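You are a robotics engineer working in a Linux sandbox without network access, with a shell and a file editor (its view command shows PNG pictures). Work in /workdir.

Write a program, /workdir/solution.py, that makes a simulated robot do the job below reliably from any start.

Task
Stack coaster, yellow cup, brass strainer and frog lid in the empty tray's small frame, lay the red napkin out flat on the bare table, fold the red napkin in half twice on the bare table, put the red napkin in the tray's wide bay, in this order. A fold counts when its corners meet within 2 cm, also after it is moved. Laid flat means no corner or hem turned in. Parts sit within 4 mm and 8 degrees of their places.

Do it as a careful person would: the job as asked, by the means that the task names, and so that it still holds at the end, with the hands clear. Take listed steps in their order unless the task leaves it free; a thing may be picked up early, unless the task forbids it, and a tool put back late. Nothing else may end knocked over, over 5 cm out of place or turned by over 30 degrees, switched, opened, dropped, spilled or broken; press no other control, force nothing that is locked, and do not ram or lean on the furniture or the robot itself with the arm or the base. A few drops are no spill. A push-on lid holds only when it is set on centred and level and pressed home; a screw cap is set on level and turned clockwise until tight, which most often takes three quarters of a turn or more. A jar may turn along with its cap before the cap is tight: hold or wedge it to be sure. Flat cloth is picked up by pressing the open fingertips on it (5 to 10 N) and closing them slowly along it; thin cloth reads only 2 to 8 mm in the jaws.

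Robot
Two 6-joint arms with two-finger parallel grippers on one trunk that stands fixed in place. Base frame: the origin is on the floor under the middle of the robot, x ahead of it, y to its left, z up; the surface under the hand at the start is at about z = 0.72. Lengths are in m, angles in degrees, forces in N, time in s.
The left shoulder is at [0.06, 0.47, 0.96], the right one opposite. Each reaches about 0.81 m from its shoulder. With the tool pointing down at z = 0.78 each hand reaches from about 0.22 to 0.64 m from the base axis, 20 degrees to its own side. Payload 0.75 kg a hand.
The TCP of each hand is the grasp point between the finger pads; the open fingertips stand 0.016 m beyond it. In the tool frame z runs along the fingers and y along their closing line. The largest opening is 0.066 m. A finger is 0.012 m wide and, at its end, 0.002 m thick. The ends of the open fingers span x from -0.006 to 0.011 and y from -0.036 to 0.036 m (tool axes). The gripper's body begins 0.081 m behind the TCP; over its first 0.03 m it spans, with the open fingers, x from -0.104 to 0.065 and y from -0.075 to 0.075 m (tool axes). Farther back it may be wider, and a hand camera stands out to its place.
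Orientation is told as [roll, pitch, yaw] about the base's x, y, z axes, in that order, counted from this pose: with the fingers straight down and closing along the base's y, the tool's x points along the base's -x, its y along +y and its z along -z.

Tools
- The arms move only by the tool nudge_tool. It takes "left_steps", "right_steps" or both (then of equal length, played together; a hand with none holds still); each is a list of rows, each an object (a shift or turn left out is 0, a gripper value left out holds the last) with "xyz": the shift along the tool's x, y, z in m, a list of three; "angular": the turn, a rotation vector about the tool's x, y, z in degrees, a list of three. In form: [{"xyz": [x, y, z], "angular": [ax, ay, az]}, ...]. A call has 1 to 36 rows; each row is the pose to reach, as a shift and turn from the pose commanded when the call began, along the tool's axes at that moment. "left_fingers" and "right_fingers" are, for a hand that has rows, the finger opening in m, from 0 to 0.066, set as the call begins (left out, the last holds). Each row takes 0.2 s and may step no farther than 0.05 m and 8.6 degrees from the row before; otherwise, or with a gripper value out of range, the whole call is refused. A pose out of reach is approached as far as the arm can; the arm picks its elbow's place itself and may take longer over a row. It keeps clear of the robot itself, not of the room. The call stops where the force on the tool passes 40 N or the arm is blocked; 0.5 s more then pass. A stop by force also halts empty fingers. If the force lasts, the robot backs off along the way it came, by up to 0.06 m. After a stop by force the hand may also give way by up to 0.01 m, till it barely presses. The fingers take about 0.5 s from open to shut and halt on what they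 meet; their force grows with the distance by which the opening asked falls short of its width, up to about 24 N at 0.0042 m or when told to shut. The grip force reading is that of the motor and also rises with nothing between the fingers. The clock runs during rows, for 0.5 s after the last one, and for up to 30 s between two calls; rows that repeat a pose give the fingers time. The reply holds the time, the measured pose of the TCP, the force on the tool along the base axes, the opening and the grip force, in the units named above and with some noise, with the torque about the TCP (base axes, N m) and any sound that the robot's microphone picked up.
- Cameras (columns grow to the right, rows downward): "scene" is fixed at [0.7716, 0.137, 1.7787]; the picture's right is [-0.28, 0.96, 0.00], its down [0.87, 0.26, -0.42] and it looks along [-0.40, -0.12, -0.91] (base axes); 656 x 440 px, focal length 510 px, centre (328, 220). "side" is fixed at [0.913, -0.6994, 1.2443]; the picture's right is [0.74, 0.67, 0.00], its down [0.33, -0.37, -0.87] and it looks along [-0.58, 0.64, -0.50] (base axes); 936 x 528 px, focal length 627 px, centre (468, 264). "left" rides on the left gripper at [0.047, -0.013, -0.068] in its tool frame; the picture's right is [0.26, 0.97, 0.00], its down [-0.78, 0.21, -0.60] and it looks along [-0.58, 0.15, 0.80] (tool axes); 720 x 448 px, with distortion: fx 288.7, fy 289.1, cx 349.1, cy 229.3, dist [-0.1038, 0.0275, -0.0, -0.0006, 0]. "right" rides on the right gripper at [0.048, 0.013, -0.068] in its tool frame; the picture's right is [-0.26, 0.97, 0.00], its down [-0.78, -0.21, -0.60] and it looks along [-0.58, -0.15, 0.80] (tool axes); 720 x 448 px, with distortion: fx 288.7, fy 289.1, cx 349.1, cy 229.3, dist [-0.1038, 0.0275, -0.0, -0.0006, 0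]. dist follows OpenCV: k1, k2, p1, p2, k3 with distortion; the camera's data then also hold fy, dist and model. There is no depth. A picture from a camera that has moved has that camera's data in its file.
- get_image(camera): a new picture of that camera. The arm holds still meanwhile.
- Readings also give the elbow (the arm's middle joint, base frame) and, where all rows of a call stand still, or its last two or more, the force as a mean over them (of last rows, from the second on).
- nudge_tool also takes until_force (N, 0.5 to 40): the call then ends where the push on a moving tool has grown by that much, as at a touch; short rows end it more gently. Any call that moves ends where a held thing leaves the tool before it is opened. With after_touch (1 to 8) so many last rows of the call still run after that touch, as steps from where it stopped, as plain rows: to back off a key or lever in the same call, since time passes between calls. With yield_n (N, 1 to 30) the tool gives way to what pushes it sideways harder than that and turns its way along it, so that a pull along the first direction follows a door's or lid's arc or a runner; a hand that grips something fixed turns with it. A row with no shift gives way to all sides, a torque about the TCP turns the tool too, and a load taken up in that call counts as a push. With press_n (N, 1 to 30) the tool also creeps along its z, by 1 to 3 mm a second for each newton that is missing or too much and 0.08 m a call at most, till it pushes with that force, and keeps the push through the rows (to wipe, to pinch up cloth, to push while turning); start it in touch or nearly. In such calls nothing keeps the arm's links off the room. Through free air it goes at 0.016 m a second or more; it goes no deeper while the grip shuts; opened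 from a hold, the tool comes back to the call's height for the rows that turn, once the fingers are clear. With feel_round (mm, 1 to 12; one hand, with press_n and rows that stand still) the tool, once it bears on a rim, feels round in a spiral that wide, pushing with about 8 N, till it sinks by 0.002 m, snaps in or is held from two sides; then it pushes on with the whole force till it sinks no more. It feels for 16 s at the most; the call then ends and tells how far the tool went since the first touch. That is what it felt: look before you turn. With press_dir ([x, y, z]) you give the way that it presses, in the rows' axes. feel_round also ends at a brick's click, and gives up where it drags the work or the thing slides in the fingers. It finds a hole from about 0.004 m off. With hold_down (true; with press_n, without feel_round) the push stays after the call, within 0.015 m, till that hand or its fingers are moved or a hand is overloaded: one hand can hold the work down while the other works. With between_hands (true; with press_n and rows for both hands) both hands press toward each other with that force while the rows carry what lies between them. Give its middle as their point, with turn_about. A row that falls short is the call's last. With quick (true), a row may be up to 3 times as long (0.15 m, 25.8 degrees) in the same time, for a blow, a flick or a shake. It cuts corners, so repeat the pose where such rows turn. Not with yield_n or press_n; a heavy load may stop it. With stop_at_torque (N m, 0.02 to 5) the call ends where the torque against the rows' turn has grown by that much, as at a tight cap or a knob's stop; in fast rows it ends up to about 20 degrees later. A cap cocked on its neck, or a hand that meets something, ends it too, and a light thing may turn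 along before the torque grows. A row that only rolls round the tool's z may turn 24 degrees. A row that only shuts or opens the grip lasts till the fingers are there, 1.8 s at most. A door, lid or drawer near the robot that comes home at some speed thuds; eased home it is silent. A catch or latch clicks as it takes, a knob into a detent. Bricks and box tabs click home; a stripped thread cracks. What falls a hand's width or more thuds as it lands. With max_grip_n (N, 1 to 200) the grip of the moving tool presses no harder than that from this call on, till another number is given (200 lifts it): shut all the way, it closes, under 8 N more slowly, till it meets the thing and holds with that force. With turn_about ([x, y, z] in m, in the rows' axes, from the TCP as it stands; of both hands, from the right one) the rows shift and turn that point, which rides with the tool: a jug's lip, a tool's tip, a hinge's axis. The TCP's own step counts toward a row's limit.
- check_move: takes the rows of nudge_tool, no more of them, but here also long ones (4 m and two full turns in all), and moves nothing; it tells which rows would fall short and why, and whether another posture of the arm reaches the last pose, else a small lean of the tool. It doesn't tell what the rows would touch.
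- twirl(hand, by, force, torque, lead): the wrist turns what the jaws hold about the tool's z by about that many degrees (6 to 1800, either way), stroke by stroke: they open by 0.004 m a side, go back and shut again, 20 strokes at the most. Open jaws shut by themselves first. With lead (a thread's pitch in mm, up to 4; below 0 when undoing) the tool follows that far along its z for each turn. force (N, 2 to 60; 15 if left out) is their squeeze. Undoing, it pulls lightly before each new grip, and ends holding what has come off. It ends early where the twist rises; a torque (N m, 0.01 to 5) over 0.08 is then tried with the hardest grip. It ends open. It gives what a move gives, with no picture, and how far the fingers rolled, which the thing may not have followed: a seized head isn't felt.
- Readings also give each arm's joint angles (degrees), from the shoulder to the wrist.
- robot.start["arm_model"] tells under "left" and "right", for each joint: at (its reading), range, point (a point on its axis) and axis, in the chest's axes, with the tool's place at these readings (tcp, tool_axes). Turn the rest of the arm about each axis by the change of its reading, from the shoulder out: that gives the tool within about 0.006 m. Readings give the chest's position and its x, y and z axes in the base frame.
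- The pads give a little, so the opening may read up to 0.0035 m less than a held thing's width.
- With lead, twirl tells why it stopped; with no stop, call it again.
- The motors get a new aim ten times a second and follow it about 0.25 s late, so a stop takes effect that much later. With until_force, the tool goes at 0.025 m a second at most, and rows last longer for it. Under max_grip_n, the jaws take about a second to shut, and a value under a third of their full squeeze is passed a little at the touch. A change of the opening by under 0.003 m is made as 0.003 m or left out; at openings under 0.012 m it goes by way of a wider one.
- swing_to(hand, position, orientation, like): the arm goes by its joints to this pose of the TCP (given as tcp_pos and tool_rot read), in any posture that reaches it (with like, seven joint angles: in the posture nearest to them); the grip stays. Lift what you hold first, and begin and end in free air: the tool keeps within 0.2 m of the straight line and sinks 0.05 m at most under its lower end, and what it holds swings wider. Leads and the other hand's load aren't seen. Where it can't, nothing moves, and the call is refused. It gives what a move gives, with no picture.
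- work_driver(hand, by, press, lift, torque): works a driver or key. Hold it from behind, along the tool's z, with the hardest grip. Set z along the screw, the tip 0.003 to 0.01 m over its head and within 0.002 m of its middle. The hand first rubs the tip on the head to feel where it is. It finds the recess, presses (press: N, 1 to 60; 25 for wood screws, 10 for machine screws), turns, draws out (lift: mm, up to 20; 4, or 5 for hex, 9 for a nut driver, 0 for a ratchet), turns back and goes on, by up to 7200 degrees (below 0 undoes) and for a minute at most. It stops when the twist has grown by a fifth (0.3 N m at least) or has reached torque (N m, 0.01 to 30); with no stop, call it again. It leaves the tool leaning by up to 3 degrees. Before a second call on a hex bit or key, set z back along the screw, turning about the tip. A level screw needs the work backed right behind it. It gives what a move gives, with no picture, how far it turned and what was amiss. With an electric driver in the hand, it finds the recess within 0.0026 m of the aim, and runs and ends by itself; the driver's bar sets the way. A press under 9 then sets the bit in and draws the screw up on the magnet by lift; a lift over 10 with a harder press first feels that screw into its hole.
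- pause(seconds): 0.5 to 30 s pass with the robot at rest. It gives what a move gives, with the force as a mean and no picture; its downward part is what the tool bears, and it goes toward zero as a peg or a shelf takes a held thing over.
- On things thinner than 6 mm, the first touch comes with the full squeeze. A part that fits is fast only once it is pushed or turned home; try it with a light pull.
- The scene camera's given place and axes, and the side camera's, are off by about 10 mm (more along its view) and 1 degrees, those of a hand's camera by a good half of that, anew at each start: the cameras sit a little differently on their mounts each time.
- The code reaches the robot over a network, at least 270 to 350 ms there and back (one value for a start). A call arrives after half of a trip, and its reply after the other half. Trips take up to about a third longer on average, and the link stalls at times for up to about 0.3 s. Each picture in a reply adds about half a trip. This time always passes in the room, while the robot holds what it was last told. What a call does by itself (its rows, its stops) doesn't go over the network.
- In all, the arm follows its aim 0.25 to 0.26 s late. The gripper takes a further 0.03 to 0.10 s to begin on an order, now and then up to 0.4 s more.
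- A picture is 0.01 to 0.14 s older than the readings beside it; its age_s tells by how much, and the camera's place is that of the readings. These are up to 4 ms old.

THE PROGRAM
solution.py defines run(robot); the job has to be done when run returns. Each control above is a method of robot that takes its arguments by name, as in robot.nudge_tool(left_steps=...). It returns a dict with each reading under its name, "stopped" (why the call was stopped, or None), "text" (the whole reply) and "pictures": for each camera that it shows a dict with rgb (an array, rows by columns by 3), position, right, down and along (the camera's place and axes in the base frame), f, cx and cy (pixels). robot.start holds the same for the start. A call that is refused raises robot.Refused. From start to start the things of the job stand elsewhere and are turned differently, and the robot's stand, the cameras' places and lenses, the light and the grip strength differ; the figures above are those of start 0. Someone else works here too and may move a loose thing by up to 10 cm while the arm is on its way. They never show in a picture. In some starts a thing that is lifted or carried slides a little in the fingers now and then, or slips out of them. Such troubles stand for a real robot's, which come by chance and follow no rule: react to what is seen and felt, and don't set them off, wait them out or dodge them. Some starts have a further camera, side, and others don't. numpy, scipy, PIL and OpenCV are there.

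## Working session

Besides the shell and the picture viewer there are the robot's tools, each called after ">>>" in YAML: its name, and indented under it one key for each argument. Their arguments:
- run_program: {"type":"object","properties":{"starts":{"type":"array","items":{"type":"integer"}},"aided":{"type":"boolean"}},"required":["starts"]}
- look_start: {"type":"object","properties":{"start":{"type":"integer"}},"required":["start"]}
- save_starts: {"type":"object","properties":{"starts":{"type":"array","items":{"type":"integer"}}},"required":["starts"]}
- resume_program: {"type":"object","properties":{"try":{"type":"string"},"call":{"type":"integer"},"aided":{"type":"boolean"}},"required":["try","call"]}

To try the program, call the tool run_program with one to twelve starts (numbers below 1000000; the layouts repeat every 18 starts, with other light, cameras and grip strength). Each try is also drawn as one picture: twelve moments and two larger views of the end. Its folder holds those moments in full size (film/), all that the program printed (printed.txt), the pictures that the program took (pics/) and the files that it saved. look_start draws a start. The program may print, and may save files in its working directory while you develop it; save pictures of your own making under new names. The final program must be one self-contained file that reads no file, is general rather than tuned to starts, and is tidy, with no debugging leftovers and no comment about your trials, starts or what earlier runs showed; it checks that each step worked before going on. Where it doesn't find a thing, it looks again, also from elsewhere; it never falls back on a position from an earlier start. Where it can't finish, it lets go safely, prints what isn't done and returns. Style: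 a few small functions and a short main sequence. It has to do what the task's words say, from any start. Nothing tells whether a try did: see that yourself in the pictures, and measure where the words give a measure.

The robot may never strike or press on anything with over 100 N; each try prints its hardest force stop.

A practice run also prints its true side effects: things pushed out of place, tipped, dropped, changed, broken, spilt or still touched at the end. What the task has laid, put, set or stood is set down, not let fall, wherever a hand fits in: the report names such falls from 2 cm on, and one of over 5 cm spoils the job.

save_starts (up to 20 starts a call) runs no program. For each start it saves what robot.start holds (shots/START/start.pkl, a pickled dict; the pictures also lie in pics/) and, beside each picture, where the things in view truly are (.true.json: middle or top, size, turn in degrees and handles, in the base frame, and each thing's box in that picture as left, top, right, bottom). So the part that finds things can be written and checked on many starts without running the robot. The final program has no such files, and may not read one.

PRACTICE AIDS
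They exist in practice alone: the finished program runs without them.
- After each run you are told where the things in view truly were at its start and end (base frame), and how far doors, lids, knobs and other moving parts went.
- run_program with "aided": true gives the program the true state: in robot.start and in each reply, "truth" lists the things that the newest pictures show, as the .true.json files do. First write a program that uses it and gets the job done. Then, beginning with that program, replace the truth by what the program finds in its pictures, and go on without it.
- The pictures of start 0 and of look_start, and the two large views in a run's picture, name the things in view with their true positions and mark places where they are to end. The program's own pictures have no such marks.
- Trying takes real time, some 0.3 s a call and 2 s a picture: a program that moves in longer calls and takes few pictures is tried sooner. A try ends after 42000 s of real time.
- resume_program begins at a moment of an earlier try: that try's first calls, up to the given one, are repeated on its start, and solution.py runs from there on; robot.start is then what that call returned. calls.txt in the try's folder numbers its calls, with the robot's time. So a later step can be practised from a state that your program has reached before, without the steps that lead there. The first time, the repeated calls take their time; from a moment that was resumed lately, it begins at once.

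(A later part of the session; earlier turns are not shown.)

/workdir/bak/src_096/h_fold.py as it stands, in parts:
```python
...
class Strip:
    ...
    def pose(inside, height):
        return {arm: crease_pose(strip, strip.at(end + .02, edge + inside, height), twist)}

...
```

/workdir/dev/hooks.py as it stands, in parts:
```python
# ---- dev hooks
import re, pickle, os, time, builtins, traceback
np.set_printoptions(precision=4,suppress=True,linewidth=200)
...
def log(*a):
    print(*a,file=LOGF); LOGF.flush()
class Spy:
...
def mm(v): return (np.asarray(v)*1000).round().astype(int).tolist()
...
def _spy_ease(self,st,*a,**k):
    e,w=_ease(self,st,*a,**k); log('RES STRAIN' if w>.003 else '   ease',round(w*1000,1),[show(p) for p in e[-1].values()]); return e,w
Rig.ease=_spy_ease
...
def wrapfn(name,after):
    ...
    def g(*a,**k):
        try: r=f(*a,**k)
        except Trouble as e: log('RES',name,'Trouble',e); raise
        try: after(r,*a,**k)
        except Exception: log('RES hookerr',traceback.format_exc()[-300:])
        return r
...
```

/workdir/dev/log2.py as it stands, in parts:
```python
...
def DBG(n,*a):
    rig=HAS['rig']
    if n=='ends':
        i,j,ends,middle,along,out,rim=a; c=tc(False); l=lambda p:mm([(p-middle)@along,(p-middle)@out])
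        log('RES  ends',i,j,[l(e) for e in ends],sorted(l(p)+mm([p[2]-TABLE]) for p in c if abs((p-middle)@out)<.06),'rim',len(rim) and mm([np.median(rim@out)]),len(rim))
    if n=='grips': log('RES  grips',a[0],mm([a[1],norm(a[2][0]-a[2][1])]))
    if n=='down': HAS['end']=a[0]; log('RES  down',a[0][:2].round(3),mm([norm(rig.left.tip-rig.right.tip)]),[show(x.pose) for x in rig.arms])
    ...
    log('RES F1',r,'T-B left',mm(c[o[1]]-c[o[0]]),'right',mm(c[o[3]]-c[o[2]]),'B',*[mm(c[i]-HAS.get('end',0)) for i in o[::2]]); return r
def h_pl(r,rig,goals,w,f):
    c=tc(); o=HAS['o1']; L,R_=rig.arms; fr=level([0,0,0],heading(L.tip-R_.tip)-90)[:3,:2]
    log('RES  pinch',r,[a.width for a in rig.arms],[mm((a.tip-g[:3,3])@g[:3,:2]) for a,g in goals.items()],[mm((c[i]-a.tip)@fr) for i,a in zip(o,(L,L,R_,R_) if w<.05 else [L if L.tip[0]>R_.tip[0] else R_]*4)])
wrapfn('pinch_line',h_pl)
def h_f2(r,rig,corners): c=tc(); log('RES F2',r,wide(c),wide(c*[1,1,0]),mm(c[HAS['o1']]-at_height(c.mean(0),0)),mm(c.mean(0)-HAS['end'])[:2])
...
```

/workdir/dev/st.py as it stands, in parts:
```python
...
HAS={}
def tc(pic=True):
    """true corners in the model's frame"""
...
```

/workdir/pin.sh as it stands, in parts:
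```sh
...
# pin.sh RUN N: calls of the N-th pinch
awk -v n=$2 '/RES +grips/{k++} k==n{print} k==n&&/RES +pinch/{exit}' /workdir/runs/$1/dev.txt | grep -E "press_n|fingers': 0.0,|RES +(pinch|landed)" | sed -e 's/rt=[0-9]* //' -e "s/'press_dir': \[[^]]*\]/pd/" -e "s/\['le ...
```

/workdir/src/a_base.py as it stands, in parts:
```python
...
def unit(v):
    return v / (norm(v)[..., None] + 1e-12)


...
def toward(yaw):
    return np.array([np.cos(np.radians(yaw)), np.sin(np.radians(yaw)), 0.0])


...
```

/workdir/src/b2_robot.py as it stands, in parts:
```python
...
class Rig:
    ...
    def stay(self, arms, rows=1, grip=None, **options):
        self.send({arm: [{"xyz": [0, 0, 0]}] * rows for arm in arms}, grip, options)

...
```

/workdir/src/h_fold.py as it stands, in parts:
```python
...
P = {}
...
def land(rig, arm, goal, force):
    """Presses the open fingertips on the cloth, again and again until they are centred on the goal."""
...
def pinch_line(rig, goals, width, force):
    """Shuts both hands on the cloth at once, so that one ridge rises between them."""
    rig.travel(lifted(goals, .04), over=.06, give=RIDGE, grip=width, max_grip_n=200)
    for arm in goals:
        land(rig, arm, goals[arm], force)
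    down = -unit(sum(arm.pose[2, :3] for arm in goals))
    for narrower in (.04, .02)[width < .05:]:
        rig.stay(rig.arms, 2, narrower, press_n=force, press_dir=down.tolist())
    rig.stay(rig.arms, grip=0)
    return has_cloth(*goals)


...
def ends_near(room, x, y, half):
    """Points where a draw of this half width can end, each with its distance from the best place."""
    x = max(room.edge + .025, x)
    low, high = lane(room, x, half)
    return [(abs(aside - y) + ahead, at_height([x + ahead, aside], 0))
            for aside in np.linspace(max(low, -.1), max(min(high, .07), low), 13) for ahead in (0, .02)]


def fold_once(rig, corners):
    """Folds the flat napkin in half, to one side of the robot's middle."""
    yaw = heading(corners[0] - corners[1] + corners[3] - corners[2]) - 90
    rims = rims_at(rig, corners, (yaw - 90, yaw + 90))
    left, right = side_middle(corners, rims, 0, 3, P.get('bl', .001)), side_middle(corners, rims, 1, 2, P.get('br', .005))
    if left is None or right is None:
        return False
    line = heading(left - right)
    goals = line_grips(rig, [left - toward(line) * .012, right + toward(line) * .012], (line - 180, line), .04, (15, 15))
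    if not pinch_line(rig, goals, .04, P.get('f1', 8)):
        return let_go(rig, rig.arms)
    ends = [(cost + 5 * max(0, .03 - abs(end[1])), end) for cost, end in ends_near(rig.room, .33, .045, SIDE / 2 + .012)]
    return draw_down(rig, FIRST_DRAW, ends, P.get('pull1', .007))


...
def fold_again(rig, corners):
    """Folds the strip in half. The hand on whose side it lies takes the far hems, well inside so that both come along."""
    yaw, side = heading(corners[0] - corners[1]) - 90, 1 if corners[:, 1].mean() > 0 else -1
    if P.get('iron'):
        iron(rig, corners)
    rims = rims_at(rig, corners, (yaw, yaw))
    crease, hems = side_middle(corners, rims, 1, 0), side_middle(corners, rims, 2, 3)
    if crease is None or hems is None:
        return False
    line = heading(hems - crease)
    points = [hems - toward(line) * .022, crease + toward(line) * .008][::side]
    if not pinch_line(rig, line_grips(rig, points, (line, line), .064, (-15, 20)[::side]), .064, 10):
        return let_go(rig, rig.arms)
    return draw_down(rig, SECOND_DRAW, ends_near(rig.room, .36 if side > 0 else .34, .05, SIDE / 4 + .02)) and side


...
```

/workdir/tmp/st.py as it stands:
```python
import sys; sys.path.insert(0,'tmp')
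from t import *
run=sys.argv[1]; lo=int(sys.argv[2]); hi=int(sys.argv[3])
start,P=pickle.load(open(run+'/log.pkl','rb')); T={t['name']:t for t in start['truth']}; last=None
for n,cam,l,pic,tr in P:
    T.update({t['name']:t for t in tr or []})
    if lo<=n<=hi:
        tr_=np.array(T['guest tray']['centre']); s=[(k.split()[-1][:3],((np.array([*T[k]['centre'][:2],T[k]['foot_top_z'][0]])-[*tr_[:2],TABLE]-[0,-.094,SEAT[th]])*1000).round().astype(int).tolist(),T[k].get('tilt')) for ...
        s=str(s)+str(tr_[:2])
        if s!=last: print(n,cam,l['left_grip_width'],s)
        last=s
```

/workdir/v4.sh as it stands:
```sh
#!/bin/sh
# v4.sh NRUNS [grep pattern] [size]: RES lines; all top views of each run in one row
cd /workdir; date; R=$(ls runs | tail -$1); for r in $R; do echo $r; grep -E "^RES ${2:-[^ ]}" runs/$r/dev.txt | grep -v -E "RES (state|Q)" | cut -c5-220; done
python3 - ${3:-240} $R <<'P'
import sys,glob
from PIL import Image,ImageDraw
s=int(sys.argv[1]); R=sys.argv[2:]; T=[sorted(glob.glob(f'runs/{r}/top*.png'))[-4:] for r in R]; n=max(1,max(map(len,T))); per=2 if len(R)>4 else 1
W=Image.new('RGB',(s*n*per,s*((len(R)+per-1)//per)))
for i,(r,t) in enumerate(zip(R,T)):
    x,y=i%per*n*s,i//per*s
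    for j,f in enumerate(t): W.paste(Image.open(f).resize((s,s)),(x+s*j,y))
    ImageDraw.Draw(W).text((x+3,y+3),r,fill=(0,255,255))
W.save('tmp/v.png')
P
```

```bash
cd /workdir && awk '/RES +pinch/{k++} k==1{print} k==1&&/RES F1/{exit}' runs/138_start36/dev.txt | grep -E "^#|miss|down" | grep -v pic | cut -c1-220 | sed -e 's/rt=[0-9]* //'; grep -E "RES +(up|over|down)" runs/13[2-6]*/dev.txt | cut -c1-200
```

```text
#202 t=366.5 2 {} l:[0.4029, 0.1112, 0.762][-2.3, -16.1, -82.6] F[7.5, -6.9, -6.5] w0.0021 r:[0.4189, -0.1284, 0.7629][-0.2, -16.4, 87.7] F[7.7, 7.8, -6.3] w0.0021  
   miss l [ -5.6   6.2 -10.8]
   miss r [-0.5 -4.1 -7.9]
#203 t=368.9 8 {} l:[0.4069, 0.1057, 0.8856][-1.5, -17.6, -83.5] F[0.6, -1.2, -5.3] w0.0021 r:[0.418, -0.1219, 0.8848][-0.1, -17.9, 88.1] F[0.2, 1.3, -5.7] w0.0021  
   miss l [ 0.1  1.3 -1.8]
   miss r [-0.3  0.8 -0.7]
#204 t=372.0 11 {} l:[0.5403, 0.1433, 0.8961][9.2, -18.2, -89.5] F[-10.1, 5.2, -1.2] w0.0021 r:[0.5395, -0.0852, 0.8941][-10.2, -18.9, 88.5] F[-11.8, -8.2, -0.4] w0.0021  
   miss l [-0.   0.7  4.1]
   miss r [-0.3 -0.1  3.2]
#205 t=378.5 27 {} l:[0.3305, 0.1465, 0.7583][27.4, -7.3, -92.9] F[1.1, -0.5, 2.9] w0.0021 r:[0.3185, -0.0904, 0.7521][-32.3, -12.3, 93.8] F[1.1, 1.0, 2.4] w0.0021  
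   miss l [ 2.7 -1.2 -0.1]
   miss r [ 4.1  0.7 -0.3]
RES  down [0.33  0.025] [223] ['hd-94 t29>-18', 'hd-268 t37>21']
#206 t=379.7 1 {'left_fingers': 0.025, 'right_fingers': 0.025} l:[0.3302, 0.1471, 0.758][27.7, -6.9, -92.8] F[1.0, -0.1, 2.6] w0.0252 r:[0.3188, -0.0911, 0.7516][-32.6, -12.2, 94.0] F[1.6, 1.1, 2.2] w0.0252  ['lef
#207 t=381.4 4 {} l:[0.3171, 0.1479, 0.7866][27.6, -6.6, -92.7] F[4.0, -5.7, -6.5] w0.0252 r:[0.3077, -0.0926, 0.7793][-32.8, -12.3, 94.6] F[3.4, 6.0, -6.8] w0.0252  
   miss l [-0.5  1.2 -0.9]
   miss r [ 0.6 -2.2 -2.4]
#208 t=382.6 2 {} l:[0.3152, 0.1455, 0.8361][27.6, -7.3, -93.1] F[0.7, -0.1, -5.9] w0.0252 r:[0.3083, -0.0896, 0.8314][-33.5, -12.6, 94.7] F[0.7, -1.2, -5.1] w0.0252  
   miss l [-1.  -1.8  0.4]
   miss r [-0.1  1.1  1.9]
runs/132_start0/dev.txt:RES  up [229] [[8, 141, 9], [22, 149, 8], [-7, -136, 9], [4, -126, 7]] ['hd-89 t15>-89', 'hd-267 t15>93']
runs/132_start0/dev.txt:RES  over [219] [[10, 140, 7], [22, 148, 5], [11, -130, 9], [18, -125, 9]] ['hd-91 t20>-58', 'hd-270 t20>57']
runs/132_start0/dev.txt:RES  down [216] [[121, 141, 7], [123, 150, 11], [114, -139, 2], [121, -129, 6]] ['hd-94 t25>-27', 'hd-268 t32>20']
runs/133_start36/dev.txt:RES  up [229] [[-7, 134, 13], [27, 151, 10], [0, -133, 6], [6, -120, 7]] ['hd-88 t15>-88', 'hd-269 t15>92']
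runs/133_start36/dev.txt:RES  over [219] [[0, 132, 12], [19, 152, 11], [11, -132, 5], [19, -118, 7]] ['hd-91 t20>-59', 'hd90 t20>58']
runs/133_start36/dev.txt:RES  down [217] [[110, 140, 1], [123, 155, 3], [119, -133, 2], [123, -124, 5]] ['hd-93 t31>-23', 'hd-268 t27>23']
runs/134_start42/dev.txt:RES  up [213] [[-5, 120, 5], [19, 141, 6], [9, -155, 30], [8, -120, 13]] ['hd-92 t15>-93', 'hd81 t15>82']
runs/134_start42/dev.txt:RES  over [207] [[-13, 118, 5], [18, 141, 6], [17, -155, 30], [15, -119, 16]] ['hd-89 t20>-56', 'hd82 t21>52']
runs/134_start42/dev.txt:RES  down [206] [[124, 120, 2], [125, 145, 6], [95, -159, 3], [114, -129, 7]] ['hd-92 t35>-21', 'hd84 t38>19']
runs/135_start53/dev.txt:RES  up [230] [[2, 134, 7], [17, 147, 9], [-6, -135, 5], [2, -128, 5]] ['hd-86 t15>-88', 'hd90 t15>90']
runs/135_start53/dev.txt:RES  over [219] [[0, 131, 4], [19, 147, 8], [2, -134, 5], [10, -128, 6]] ['hd-87 t20>-56', 'hd89 t20>55']
runs/135_start53/dev.txt:RES  down [225] [[121, 137, 7], [123, 149, 14], [123, -137, 1], [125, -131, 6]] ['hd-89 t17>-57', 'hd-269 t37>18']
runs/136_start38/dev.txt:RES  up [231] [[3, 140, 8], [19, 150, 7], [-6, -129, 2], [14, -126, 1]] ['hd-89 t15>-89', 'hd-266 t15>94']
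runs/136_start38/dev.txt:RES  over [225] [[2, 137, 7], [23, 147, 8], [4, -132, 5], [18, -128, 7]] ['hd-92 t22>-47', 'hd-270 t28>38']
runs/136_start38/dev.txt:RES  down [225] [[115, 140, 1], [124, 147, 5], [114, -134, 1], [120, -130, 10]] ['hd-93 t20>-45', 'hd-268 t28>28']
```

```bash
cd /workdir && python3 - <<'EOF'
p='/workdir/src/h_fold.py'; s=open(p).read()
s=s.replace('''    for arm in goals:
        land(rig, arm, goals[arm], force)
    down = -unit(sum(arm.pose[2, :3] for arm in goals))
    for narrower in (.04, .02)[width < .05:]:
        rig.stay(rig.arms, 2, narrower, press_n=force, press_dir=down.tolist())
    rig.stay(rig.arms, grip=0)
''','''    DBG('before', goals, width)
    for arm in sorted(goals, key=lambda arm: goals[arm][0, 3]):
        land(rig, arm, goals[arm], force)
    down = -unit(sum(arm.pose[2, :3] for arm in goals))
    for narrower in P.get('stages', (.04, .016))[width < .045:]:
        rig.stay(rig.arms, 2, narrower, press_n=force, press_dir=down.tolist())
        DBG('stage', goals, width)
    rig.stay(rig.arms, grip=0)
''')
s=s.replace("P.get('bl', .001)","P.get('bl', -.003)").replace("P.get('br', .005)","P.get('br', -.003)")
s=s.replace("x = max(room.edge + .025, x)","x = max(room.edge + .016, x)")
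s=s.replace("points = [hems - toward(line) * .022, crease","points = [hems - toward(line) * P.get('in', .02), crease")
s=s.replace("(line, line), .064, (-15, 20)[::side]), .064, 10)","(line, line), .064, (-15, 20)[::side]), P.get('w2', .056), P.get('f2', 10))")
open(p,'w').write(s)
p='/workdir/dev/log2.py'; s=open(p).read()
s=s.replace("    if n=='grips':","""    if n=='before':
        goals,w=a; ax=unit(goals[rig.left][:3,1]*[1,1,0]); HAS['ax']=ax=ax*np.sign(ax[0]+ax[1]); c=HAS['c0']=tc(False); L,R_=rig.arms
        HAS['own']=own=(L,L,R_,R_) if w<.045 else [max(rig.arms,key=lambda x:goals[x][0,3])]*4; log('RES  before',mm([(c[i]-goals[x][:3,3])@ax for i,x in zip(HAS['o1'],own)]))
    if n=='stage' and P.get('st',0) and a[1]>.045: stage(rig,a[0])
    if n=='grips':""")
old=s[s.index("def h_pl"):s.index("wrapfn('pinch_line'")]
s=s.replace(old,"""def stage(rig,goals,name=' stage'):
    c=tc(); ax=HAS['ax']; o=HAS['o1']
    log('RES',name,[round(a.width*1000,1) for a in rig.arms],'hand',mm([(a.tip-g[:3,3])@ax for a,g in goals.items()]),'z',mm([(a.tip-g[:3,3])[2] for a,g in goals.items()]),'moved',mm((c-HAS['c0'])[o]@ax),'now',mm([(c[i]-x.tip)@ax for i,x in zip(o,HAS['own'])]))
def h_pl(r,rig,goals,w,f): stage(rig,goals,'pinch')
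""")
open(p,'w').write(s)
p='/workdir/dev/hooks.py'; s=open(p).read()
s=s.replace("log('RES STRAIN' if w>.003 else '   ease'","log('RES  STRAIN' if w>.003 and sys._getframe(1).f_code.co_name=='steer' else '   ease'").replace("import re, pickle","import sys, re, pickle")
open(p,'w').write(s)
EOF
./build.sh dev/st.py dev/log2.py dev/x21.py; cat > dev/q.txt <<'EOF'
dict(iron=0,st=1,stop='t2',w2=.056,stages=(.04,.016,.009))
dict(iron=0,st=1,stop='t2',w2=.056,stages=(.04,.016,.009))
dict(iron=0,st=1,stop='t2',w2=.056,stages=(.04,.016,.009))
EOF
```

```text
1798 solution.py
```

>>> resume_program:
  try: "runs/131_start36"
  call: 182
  aided: true

```text
start 36: the program ran to its end; ended at 485 s after 80 calls; force stops 0; side effects: none; picture: runs/141_start36/film.png
truly, at the start (base frame, m): wooden coaster middle [0.597, 0.286, 0.728], turned 164.0 degrees; yellow guest cup middle [0.587, 0.156, 0.745], turned 103.0 degrees; brass strainer middle [0.428, 0.124, 0.736], turned 94.0 degrees; frog lid middle [0.366, 0.035, 0.737], turned -45.0 degrees; red napkin middle [0.399, -0.296, 0.738], its own corners [[0.318, -0.228, 0.749], [0.323, -0.365, 0.748], [0.481, -0.365, 0.725], [0.466, -0.215, 0.73]], 31% lying open; bare table top [0.493, 0.04, 0.72], turned -90.0 degrees; tray's wide bay top [0.385, 0.364, 0.726], turned -90.0 degrees; bamboo dish middle [0.401, -0.297, 0.731], turned -86.0 degrees; purple-banded tea cup middle [0.665, 0.535, 0.876], turned 171.0 degrees; wood-grain tea cup middle [0.711, 0.613, 0.87], turned 170.0 degrees; loop-handled frog bowl middle [0.711, 0.683, 0.835], turned -167.0 degrees
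truly, at the end (base frame, m): wooden coaster middle [0.386, 0.225, 0.734], turned -90.0 degrees; yellow guest cup middle [0.386, 0.225, 0.765], turned 65.0 degrees; brass strainer middle [0.386, 0.226, 0.784], turned 99.0 degrees; frog lid middle [0.386, 0.226, 0.811], turned 6.0 degrees; red napkin middle [0.405, 0.054, 0.729], its own corners [[0.459, 0.137, 0.721], [0.474, 0.107, 0.721], [0.488, 0.104, 0.722], [0.459, 0.12, 0.727]], 27% lying open; bare table top [0.493, 0.04, 0.72], turned -90.0 degrees; tray's wide bay top [0.385, 0.364, 0.726], turned -90.0 degrees; guest tray middle [0.385, 0.32, 0.728], turned -90.0 degrees; bamboo dish middle [0.402, -0.297, 0.731], turned -86.0 degrees; spare wooden slat middle [0.692, 0.385, 0.886], turned -90.0 degrees
```

>>> resume_program:
  try: "runs/128_start0"
  call: 173
  aided: true

```text
start 0: the program ran to its end; ended at 506 s after 89 calls; force stops 0; side effects: none; picture: runs/142_start0/film.png
truly, at the start (base frame, m): wooden coaster middle [0.597, 0.286, 0.728], turned 164.0 degrees; yellow guest cup middle [0.587, 0.156, 0.745], turned 103.0 degrees; brass strainer middle [0.428, 0.124, 0.736], turned 94.0 degrees; frog lid middle [0.366, 0.035, 0.737], turned -45.0 degrees; red napkin middle [0.399, -0.296, 0.738], its own corners [[0.318, -0.228, 0.749], [0.323, -0.365, 0.748], [0.481, -0.365, 0.725], [0.466, -0.215, 0.73]], 31% lying open; bare table top [0.493, 0.04, 0.72], turned -90.0 degrees; tray's wide bay top [0.385, 0.364, 0.726], turned -90.0 degrees; guest tray middle [0.385, 0.32, 0.728], turned -90.0 degrees; bamboo dish middle [0.401, -0.297, 0.731], turned -86.0 degrees; spare wooden slat middle [0.692, 0.385, 0.886], turned -90.0 degrees; white-rimmed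 tasting cup middle [0.795, 0.153, 0.754], turned -160.0 degrees
truly, at the end (base frame, m): wooden coaster middle [0.385, 0.226, 0.734], turned -90.0 degrees; yellow guest cup middle [0.384, 0.225, 0.765], turned 76.0 degrees; brass strainer middle [0.385, 0.225, 0.784], turned 100.0 degrees; frog lid middle [0.384, 0.224, 0.811], turned -6.0 degrees; red napkin middle [0.412, 0.036, 0.725], its own corners [[0.462, 0.129, 0.721], [0.484, 0.109, 0.721], [0.487, 0.075, 0.721], [0.476, 0.091, 0.726]], 30% lying open; bare table top [0.493, 0.04, 0.72], turned -90.0 degrees; tray's wide bay top [0.385, 0.364, 0.726], turned -90.0 degrees; guest tray middle [0.385, 0.32, 0.728], turned -90.0 degrees; bamboo dish middle [0.402, -0.297, 0.731], turned -86.0 degrees
```

>>> resume_program:
  try: "runs/131_start53"
  call: 179
  aided: true

```text
start 53: the program ran to its end; ended at 473 s after 71 calls; force stops 0; side effects: none; picture: runs/143_start53/film.png
truly, at the start (base frame, m): wooden coaster middle [0.534, 0.303, 0.728], turned 107.0 degrees; yellow guest cup middle [0.534, 0.176, 0.745], turned 163.0 degrees; brass strainer middle [0.458, 0.067, 0.736], turned 55.0 degrees; frog lid middle [0.287, 0.162, 0.737], turned -83.0 degrees; red napkin middle [0.323, -0.311, 0.738], its own corners [[0.264, -0.223, 0.749], [0.231, -0.357, 0.748], [0.383, -0.4, 0.725], [0.41, -0.252, 0.73]], 31% lying open; bare table top [0.443, 0.09, 0.72], turned -90.0 degrees; tray's wide bay top [0.335, 0.414, 0.726], turned -90.0 degrees; bamboo dish middle [0.325, -0.312, 0.731], turned -102.0 degrees; guest tray middle [0.335, 0.37, 0.728], turned -90.0 degrees; spare wooden slat middle [0.642, 0.435, 0.886], turned -90.0 degrees
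truly, at the end (base frame, m): wooden coaster middle [0.336, 0.274, 0.734], turned 90.0 degrees; yellow guest cup middle [0.337, 0.274, 0.765], turned 157.0 degrees; brass strainer middle [0.338, 0.276, 0.784], turned 66.0 degrees; frog lid middle [0.338, 0.277, 0.811], turned -40.0 degrees; red napkin middle [0.395, 0.051, 0.725], its own corners [[0.45, 0.137, 0.721], [0.453, 0.113, 0.722], [0.463, 0.112, 0.721], [0.464, 0.117, 0.726]], 28% lying open; bare table top [0.443, 0.09, 0.72], turned -90.0 degrees; tray's wide bay top [0.335, 0.414, 0.726], turned -90.0 degrees; guest tray middle [0.335, 0.37, 0.728], turned -90.0 degrees; bamboo dish middle [0.326, -0.312, 0.731], turned -102.0 degrees; moss-glazed tasting cup middle [0.749, 0.019, 0.754], turned 150.0 degrees; white-rimmed tasting cup middle [0.745, 0.203, 0.754], turned -160.0 degrees; wooden tea tray middle [0.765, 0.065, 0.73], turned -91.0 degrees; pitted tasting cup middle [0.777, 0.107, 0.756], turned 175.0 degrees; spare wooden slat middle [0.642, 0.435, 0.886], turned -90.0 degrees
truly, parts that move: tea scale tare button slides from 0 (shut) to 2 (open) mm: -0 at the start, -0 to -0 on the way, -0 at the end
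```

```bash
cd /workdir && ./v4.sh 3 . | grep -v -E "overview|^P "
```

```text
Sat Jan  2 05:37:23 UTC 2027
141_start36
 ends 0 3 [[-132, 2], [138, -2]] [[-129, 4, 1], [141, 1, 4]] rim [-3] 124
 ends 1 2 [[-126, -3], [132, 3]] [[-126, 0, 5], [134, 0, 2]] rim [5] 124
 grips [15 15] [0, 241]
 before [-129, 141, -126, 134]
pinch [2.1, 1.9] hand [2, 6] z [-1, -2] moved [13, -16, 26, -8] now [-118, 123, -106, 120]
 down [0.33  0.025] [227] ['hd-95 t27>-19', 'hd90 t39>20']
F1 True T-B left [5, 11, 7] right [6, 10, 5] B [125, 138, 2] [120, -135, 2]
 ends 1 0 [[-139, -2], [139, 2]] [] rim [3] 126
 ends 2 3 [[-144, 0], [144, 0]] [[-141, 2, 2], [-130, 8, 7], [132, -3, 2], [144, 1, 9]] rim [0] 123
 grips [10 35] [0, 101]
 before [132, 143, -140, -131]
 stage [40.3, 38.4] hand [-3, 7] z [0, -3] moved [-10, -10, 7, 9] now [125, 136, -130, -118]
 stage [16.2, 14.3] hand [-4, 7] z [0, -3] moved [-22, -30, 14, 20] now [115, 117, -122, -106]
 stage [9.9, 9.2] hand [-5, 8] z [0, -3] moved [-23, -36, 13, 20] now [114, 112, -122, -105]
pinch [7.6, 2.5] hand [-5, 8] z [0, -3] moved [-24, -39, 14, 20] now [113, 109, -122, -105]
 down [0.36  0.056] [99] ['hd-263 t13>48', 'hd-261 t35>79']
F2 1 43 43 [[4, -10, 1], [-11, 20, 1], [18, -13, 2], [-11, 3, 7]] [110, 60]
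142_start0
 ends 0 3 [[-129, 0], [135, 0]] [[-131, 7, 1], [137, 3, 5]] rim [-3] 124
 ends 1 2 [[-128, -2], [134, 2]] [[-131, 3, 5], [134, -1, 2]] rim [10] 124
 grips [15 15] [0, 248]
 before [-131, 136, -131, 134]
pinch [1.9, 2.2] hand [2, 5] z [-1, -3] moved [18, -11, 17, -8] now [-116, 123, -119, 122]
 down [0.33  0.029] [232] ['hd-95 t28>-16', 'hd-269 t37>21']
F1 True T-B left [5, 7, 5] right [6, 6, 2] B [123, 144, 7] [119, -133, 3]
 ends 1 0 [[-140, -2], [140, 2]] [] rim [6] 126
 ends 2 3 [[-144, -3], [144, 3]] [[-141, -1, 3], [-135, 5, 5], [136, -4, 7], [143, 1, 12]] rim [2] 121
 grips [ 5 30] [0, 105]
 before [136, 142, -141, -135]
 stage [40.0, 38.1] hand [-2, 5] z [1, -3] moved [-17, -19, 6, 11] now [121, 126, -132, -122]
 stage [16.2, 16.2] hand [-2, 7] z [1, -3] moved [-24, -31, 14, 22] now [114, 113, -125, -111]
 stage [9.5, 10.8] hand [-2, 7] z [1, -3] moved [-26, -35, 14, 24] now [111, 109, -125, -109]
pinch [3.0, 4.1] hand [-2, 8] z [1, -3] moved [-26, -43, 17, 27] now [112, 102, -122, -106]
 down [0.36  0.042] [98] ['hd-263 t11>22', 'hd-263 t31>73']
F2 1 59 59 [[7, 8, 1], [-15, 28, 1], [10, -26, 1], [-1, -10, 6]] [113, 63]
143_start53
 ends 0 3 [[-132, 3], [138, -3]] [[-132, 5, 1], [139, -1, 6]] rim [-1] 125
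 ends 1 2 [[-129, -3], [135, 3]] [[-129, 1, 11], [139, -3, 2]] rim [6] 124
 grips [15 15] [0, 245]
 before [-132, 138, -129, 139]
pinch [2.2, 2.2] hand [3, 5] z [-1, -4] moved [19, -13, 16, -7] now [-115, 122, -118, 127]
 down [0.33  0.034] [233] ['hd-91 t17>-60', 'hd-269 t38>21']
F1 True T-B left [15, 9, 4] right [3, 1, 6] B [112, 137, 1] [119, -134, 1]
 ends 1 0 [[-140, -4], [140, 4]] [] rim [2] 125
 ends 2 3 [[-142, 2], [142, -2]] [[-139, 1, 1], [-138, 4, 7], [132, -15, 1], [141, -1, 5]] rim [-2] 124
 grips [ 5 35] [0, 101]
 before [133, 141, -138, -138]
 stage [40.0, 40.6] hand [-1, 5] z [1, -2] moved [-9, -10, 7, 9] now [124, 131, -130, -128]
 stage [15.8, 15.5] hand [-2, 5] z [0, -2] moved [-25, -28, 18, 21] now [110, 115, -118, -115]
 stage [9.0, 8.7] hand [-2, 7] z [0, -2] moved [-29, -34, 21, 23] now [106, 109, -115, -112]
pinch [2.8, 2.5] hand [-2, 7] z [0, -2] moved [-30, -35, 24, 25] now [105, 108, -113, -111]
 down [0.36  0.056] [99] ['hd-264 t12>21', 'hd-263 t34>78']
F2 1 28 28 [[-5, -7, 2], [-8, 17, 1], [6, -8, 1], [7, -3, 6]] [103, 62]
```

```bash
cd /workdir && wc -l src/*.py && cat src/h_fold.py
```

```text
  100 src/a_base.py
   90 src/b1_room.py
  255 src/b2_robot.py
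  270 src/c_vision.py
  156 src/d_survey.py
  206 src/e_stack.py
  116 src/f_cloth.py
  114 src/g_lay.py
  228 src/h_fold.py
 1535 total


# ---------------------------------------------------------------- folding the napkin
# For each fold the hands pinch both ends of the middle line and lift the napkin by it. Then they draw it
# toward the robot and down, so that the two hanging halves come to lie on each other.
P = {}

RIDGE = (0.001, 20, 6, 3)    # how readily hands yield that hold such a line
# Stations of the two draws: distance from the end, height, and tilt of the hands.
FIRST_DRAW = [(.21, .15, 10), (.21, .125, 10), (.16, .095, 10), (.11, .08, 15), (.055, .055, 25), (0, .02, 35)]
SECOND_DRAW = [(.19, .14, 15), (.19, .115, 15), (.145, .088, 15), (.1, .072, 15), (.05, .05, 20), (0, .02, 25)]


def rims_at(rig, corners, yaws):
    """The napkin's rim at each corner, as the hand on that side sees it from above."""
    rims = [None] * 4
    for pair in ((0, 1), (3, 2)):
        rig.travel({arm: aimed(at_height(corners[k], 0), yaw, 0, .09) for arm, k, yaw in zip(rig.arms, pair, yaws)},
                   over=.07, grip=.06)
        for arm, k in zip(rig.arms, pair):
            outline = Outline(rig.look(arm), .6 * corners[k] + .4 * corners.mean(0), .14)
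            rims[k] = outline.rim[outline.real]
    return rims


def side_middle(corners, rims, a, b, bias=0.0):
    """The point of the rim halfway from corner a to corner b, or None if the rim is not there."""
    along = unit((corners[b] - corners[a]) * [1, 1, 0])
    out = np.cross(along, UP) * np.sign(np.cross(along, UP) @ (corners[a] - corners.mean(0)))
    near = [rims[k][norm((rims[k] - corners[k])[:, :2]) < .045] for k in (a, b)]
    if not all(map(len, near)):
        return None
    ends = [rim[np.argmax(rim @ (way * along + .3 * out))] for rim, way in zip(near, (-1, 1))]
    middle = np.mean(ends, 0) + along * bias
    rim = np.vstack([rims[a], rims[b]]) - middle
    rim = rim[(np.abs(rim @ along) < .03) & (np.abs(rim @ out) < .035)]
    DBG('ends', a, b, ends, middle, along, out, rim)
    return at_height(middle + out * np.median(rim @ out), .002) if len(rim) > 30 else None


def edge_pose(point, yaw, lean):
    """A hand with the lowest part of its fingertips on a point."""
    return hand_pose(point, yaw, lean) @ frame(position=[-.0025 - .0085 * np.clip(lean / 8, -1, 1), 0, 0])


def line_grips(rig, points, yaws, width, like):
    """Both hands' poses on two points: in reach, clear of each other and leaning about as they would like."""
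    leans = np.arange(-50, 51, 5)
    picks = np.indices((len(leans), len(leans))).reshape(2, -1)
    poses = {arm: np.array([edge_pose(point, yaw, lean) for lean in leans])[pick]
             for arm, point, yaw, pick in zip(rig.arms, points, yaws, picks)}
    strain = rig.room.strain(poses, {arm: width for arm in rig.arms}).max(1)
    best = np.argmin(((leans[picks].T - like) ** 2).sum(1) / 1e6 + strain)
    DBG('grips', leans[picks[:, best]], strain[best], points)
    return {arm: poses[arm][best] for arm in poses}


def land(rig, arm, goal, force):
    """Presses the open fingertips on the cloth, again and again until they are centred on the goal."""
    aim = goal
    for attempt in range(4):
        rig.move(lifted({arm: aim}, .03))
        rig.move({arm: aim}, speed=0.04, free=False)
        rig.press(arm, force, 3)
        miss = (arm.tip - goal[:3, 3]) * [1, 1, 0]
        if abs(miss @ goal[:3, 1]) < .0012 and norm(miss) < .003:
            break
        aim = shifted(aim, -miss)


def pinch_line(rig, goals, width, force):
    """Shuts both hands on the cloth at once, so that one ridge rises between them."""
    rig.travel(lifted(goals, .04), over=.06, give=RIDGE, grip=width, max_grip_n=200)
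    DBG('before', goals, width)
    for arm in sorted(goals, key=lambda arm: goals[arm][0, 3]):
        land(rig, arm, goals[arm], force)
    down = -unit(sum(arm.pose[2, :3] for arm in goals))
    for narrower in P.get('stages', (.04, .016))[width < .045:]:
        rig.stay(rig.arms, 2, narrower, press_n=force, press_dir=down.tolist())
        DBG('stage', goals, width)
    rig.stay(rig.arms, grip=0)
    return has_cloth(*goals)


def carried(held, place, yaw, tilt):
    """The hands that hold a line, moved so that it lies at a place across a heading, and tilted toward that."""
    left, right = (pose[:3, 3] for pose in held.values())
    motion = level(place, yaw) @ np.linalg.inv(level(at_height((left + right) / 2, 0), heading(left - right) - 90))
    return {arm: nudged(motion @ pose, np.r_[0, 0, 0, -toward(yaw + 90) * np.radians(tilt)]) for arm, pose in held.items()}


def draw_stations(held, end, way):
    return [carried(held, end + [ahead, 0, height], 0, tilt) for ahead, height, tilt in way]


def easiest_end(rig, held, way, ends):
    """Of these ends of a draw, each with a cost, the one for which the hands have to turn aside least."""
    def cost(option):
        stations = fill(draw_stations(held, option[1], way), 0.04, 12)
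        eased, strain = rig.ease(stations, RIDGE)
        twist = max(norm(gap(planned[arm], poses[arm])[1][::2]) for planned, poses in zip(stations, eased) for arm in held)
        return option[0] + 15 * strain + .2 * twist

    return min(ends, key=cost)[1]


def draw_down(rig, way, ends, pull=0.0):
    """Lifts the pinched line, pulls it taut, and draws the napkin down toward the robot. False if it is lost."""
    line = rig.left.tip - rig.right.tip
    held = {arm: shifted(arm.pose, unit(line) * pull * side) for arm, side in zip(rig.arms, (1, -1))}
    (ahead, height, tilt), yaw, end = way[0], heading(line) - 90, easiest_end(rig, held, way, ends)
    first, last = at_height(rig.right.tip + line / 2, height), end + [ahead, 0, height]
    rig.steer(lifted(held, .03), give=RIDGE, speed=0.08)
    rig.steer(lifted(held, height - .005), give=RIDGE, speed=0.08)
    rig.steer(*[carried(held, first + (last - first) * share ** 2, yaw * (1 - share), tilt * share)
                for share in (.25, .5, .75, 1)], give=RIDGE, speed=0.1)
    DBG('over', end)
    rig.steer(*draw_stations(held, end, way[1:]), give=RIDGE, speed=0.06)
    DBG('down', end)
    kept = has_cloth(*rig.arms)
    rig.stay(rig.arms, grip=.025)
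    rig.steer({arm: shifted(arm.pose, [-.012, 0, .03]) for arm in rig.arms}, speed=0.05)
    rig.steer(lifted(now(rig.arms), .05), give=FREE)
    return kept


def ends_near(room, x, y, half):
    """Points where a draw of this half width can end, each with its distance from the best place."""
    x = max(room.edge + .016, x)
    low, high = lane(room, x, half)
    return [(abs(aside - y) + ahead, at_height([x + ahead, aside], 0))
            for aside in np.linspace(max(low, -.1), max(min(high, .07), low), 13) for ahead in (0, .02)]


def fold_once(rig, corners):
    """Folds the flat napkin in half, to one side of the robot's middle."""
    yaw = heading(corners[0] - corners[1] + corners[3] - corners[2]) - 90
    rims = rims_at(rig, corners, (yaw - 90, yaw + 90))
    left, right = side_middle(corners, rims, 0, 3, P.get('bl', -.003)), side_middle(corners, rims, 1, 2, P.get('br', -.003))
    if left is None or right is None:
        return False
    line = heading(left - right)
    goals = line_grips(rig, [left - toward(line) * .012, right + toward(line) * .012], (line - 180, line), .04, (15, 15))
    if not pinch_line(rig, goals, .04, P.get('f1', 8)):
        return let_go(rig, rig.arms)
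    ends = [(cost + 5 * max(0, .03 - abs(end[1])), end) for cost, end in ends_near(rig.room, .33, .045, SIDE / 2 + .012)]
    return draw_down(rig, FIRST_DRAW, ends, P.get('pull1', .007))


def iron(rig, corners):
    """Presses the first crease flat."""
    along, middle = unit(corners[0] - corners[1]), corners[:2].mean(0)
    yaw = heading(along) - 90
    for offsets in ((.115, -.03), (.03, -.115)):
        goals = {arm: edge_pose(at_height(middle + along * offset + toward(yaw) * .008, .002), yaw, 15)
                 for arm, offset in zip(rig.arms, offsets)}
        rig.travel(lifted(goals, .04), over=.05, give=LEVEL, grip=.045)
        rig.steer(goals, give=LEVEL, speed=0.04, free=False)
        rig.stay(rig.arms, 4, **rig.left.pressing(10))
        rig.steer(lifted(goals, .045))


def fold_again(rig, corners):
    """Folds the strip in half. The hand on whose side it lies takes the far hems, well inside so that both come along."""
    yaw, side = heading(corners[0] - corners[1]) - 90, 1 if corners[:, 1].mean() > 0 else -1
    if P.get('iron'):
        iron(rig, corners)
    rims = rims_at(rig, corners, (yaw, yaw))
    crease, hems = side_middle(corners, rims, 1, 0), side_middle(corners, rims, 2, 3)
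    if crease is None or hems is None:
        return False
    line = heading(hems - crease)
    points = [hems - toward(line) * P.get('in', .02), crease + toward(line) * .008][::side]
    if not pinch_line(rig, line_grips(rig, points, (line, line), .064, (-15, 20)[::side]), P.get('w2', .056), P.get('f2', 10)):
        return let_go(rig, rig.arms)
    return draw_down(rig, SECOND_DRAW, ends_near(rig.room, .36 if side > 0 else .34, .05, SIDE / 4 + .02)) and side


# ---------------------------------------------------------------- stowing the napkin

def open_corner(rig, guess, outward):
    """Where the outermost hems at the folded napkin's open corner meet, as the left hand sees it."""
    rig.travel({rig.left: aimed(at_height(guess, 0), outward, -5, .09)}, over=.1, grip=.064)
    outline = Outline(rig.look(rig.left), guess, .08, .006)
    rim = outline.rim[outline.real]
    if outline.area < .001:
        raise Trouble("the folded napkin is not where it was laid")
    rim = rim[norm(rim - rim[np.argmax(rim @ toward(outward))]) < .045]
    return at_height(sum(way * max(rim @ way) for way in (toward(outward + 45), toward(outward - 45))), 0)


def lift_packet(rig, guess, outward):
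    """Gathers the four corners in the left hand and lifts the folded napkin by them."""
    arm, corner = rig.left, open_corner(rig, guess, outward)
    if not sweep(rig, {arm: stance(rig, arm, corner, outward + 180, .064, P.get('bite', .034), 0, True)[1](corner)}, .064):
        return False
    grip, inward = arm.pose, -toward(outward)
    rig.steer(*[{arm: shifted(grip, UP * rise + inward * back)} for rise, back in ((.04, 0), (.13, .03), (.22, .07))],
              free=False)
    return has_cloth(arm)


def lay_packet(rig, corner, yaw):
    """Draws the hanging napkin down along a heading, so that its open corner comes to lie at this point."""
    arm = rig.left

    def hand(back, height, lean):
        return {arm: hand_pose(corner - toward(yaw) * back + UP * height, yaw, lean)}

    rig.steer(hand(.21, .22, 0), free=False)
    rig.steer(hand(.2, .17, 0), hand(.16, .145, 15), hand(.095, .115, 15), hand(.033, .055, 25), speed=0.1, free=False)
    rig.steer(hand(0, .012, 25), speed=0.05)
    held = has_cloth(arm)
    let_go(rig, [arm], .04)
    return held


def stow(rig, guess, outward):
    """Lays the folded napkin in the tray's wide bay."""
    corner, yaw = apply(TRAY.pose, [.066, -.022, .007]), TRAY.yaw - 45
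    if not lift_packet(rig, guess, outward):
        return False
    rig.steer(lifted(now([rig.left]), .09), {rig.left: hand_pose(corner - toward(yaw) * .12 + UP * .31, yaw, 15)}, free=False)
    return lay_packet(rig, corner, yaw)


def DBG(*a):
    pass
```

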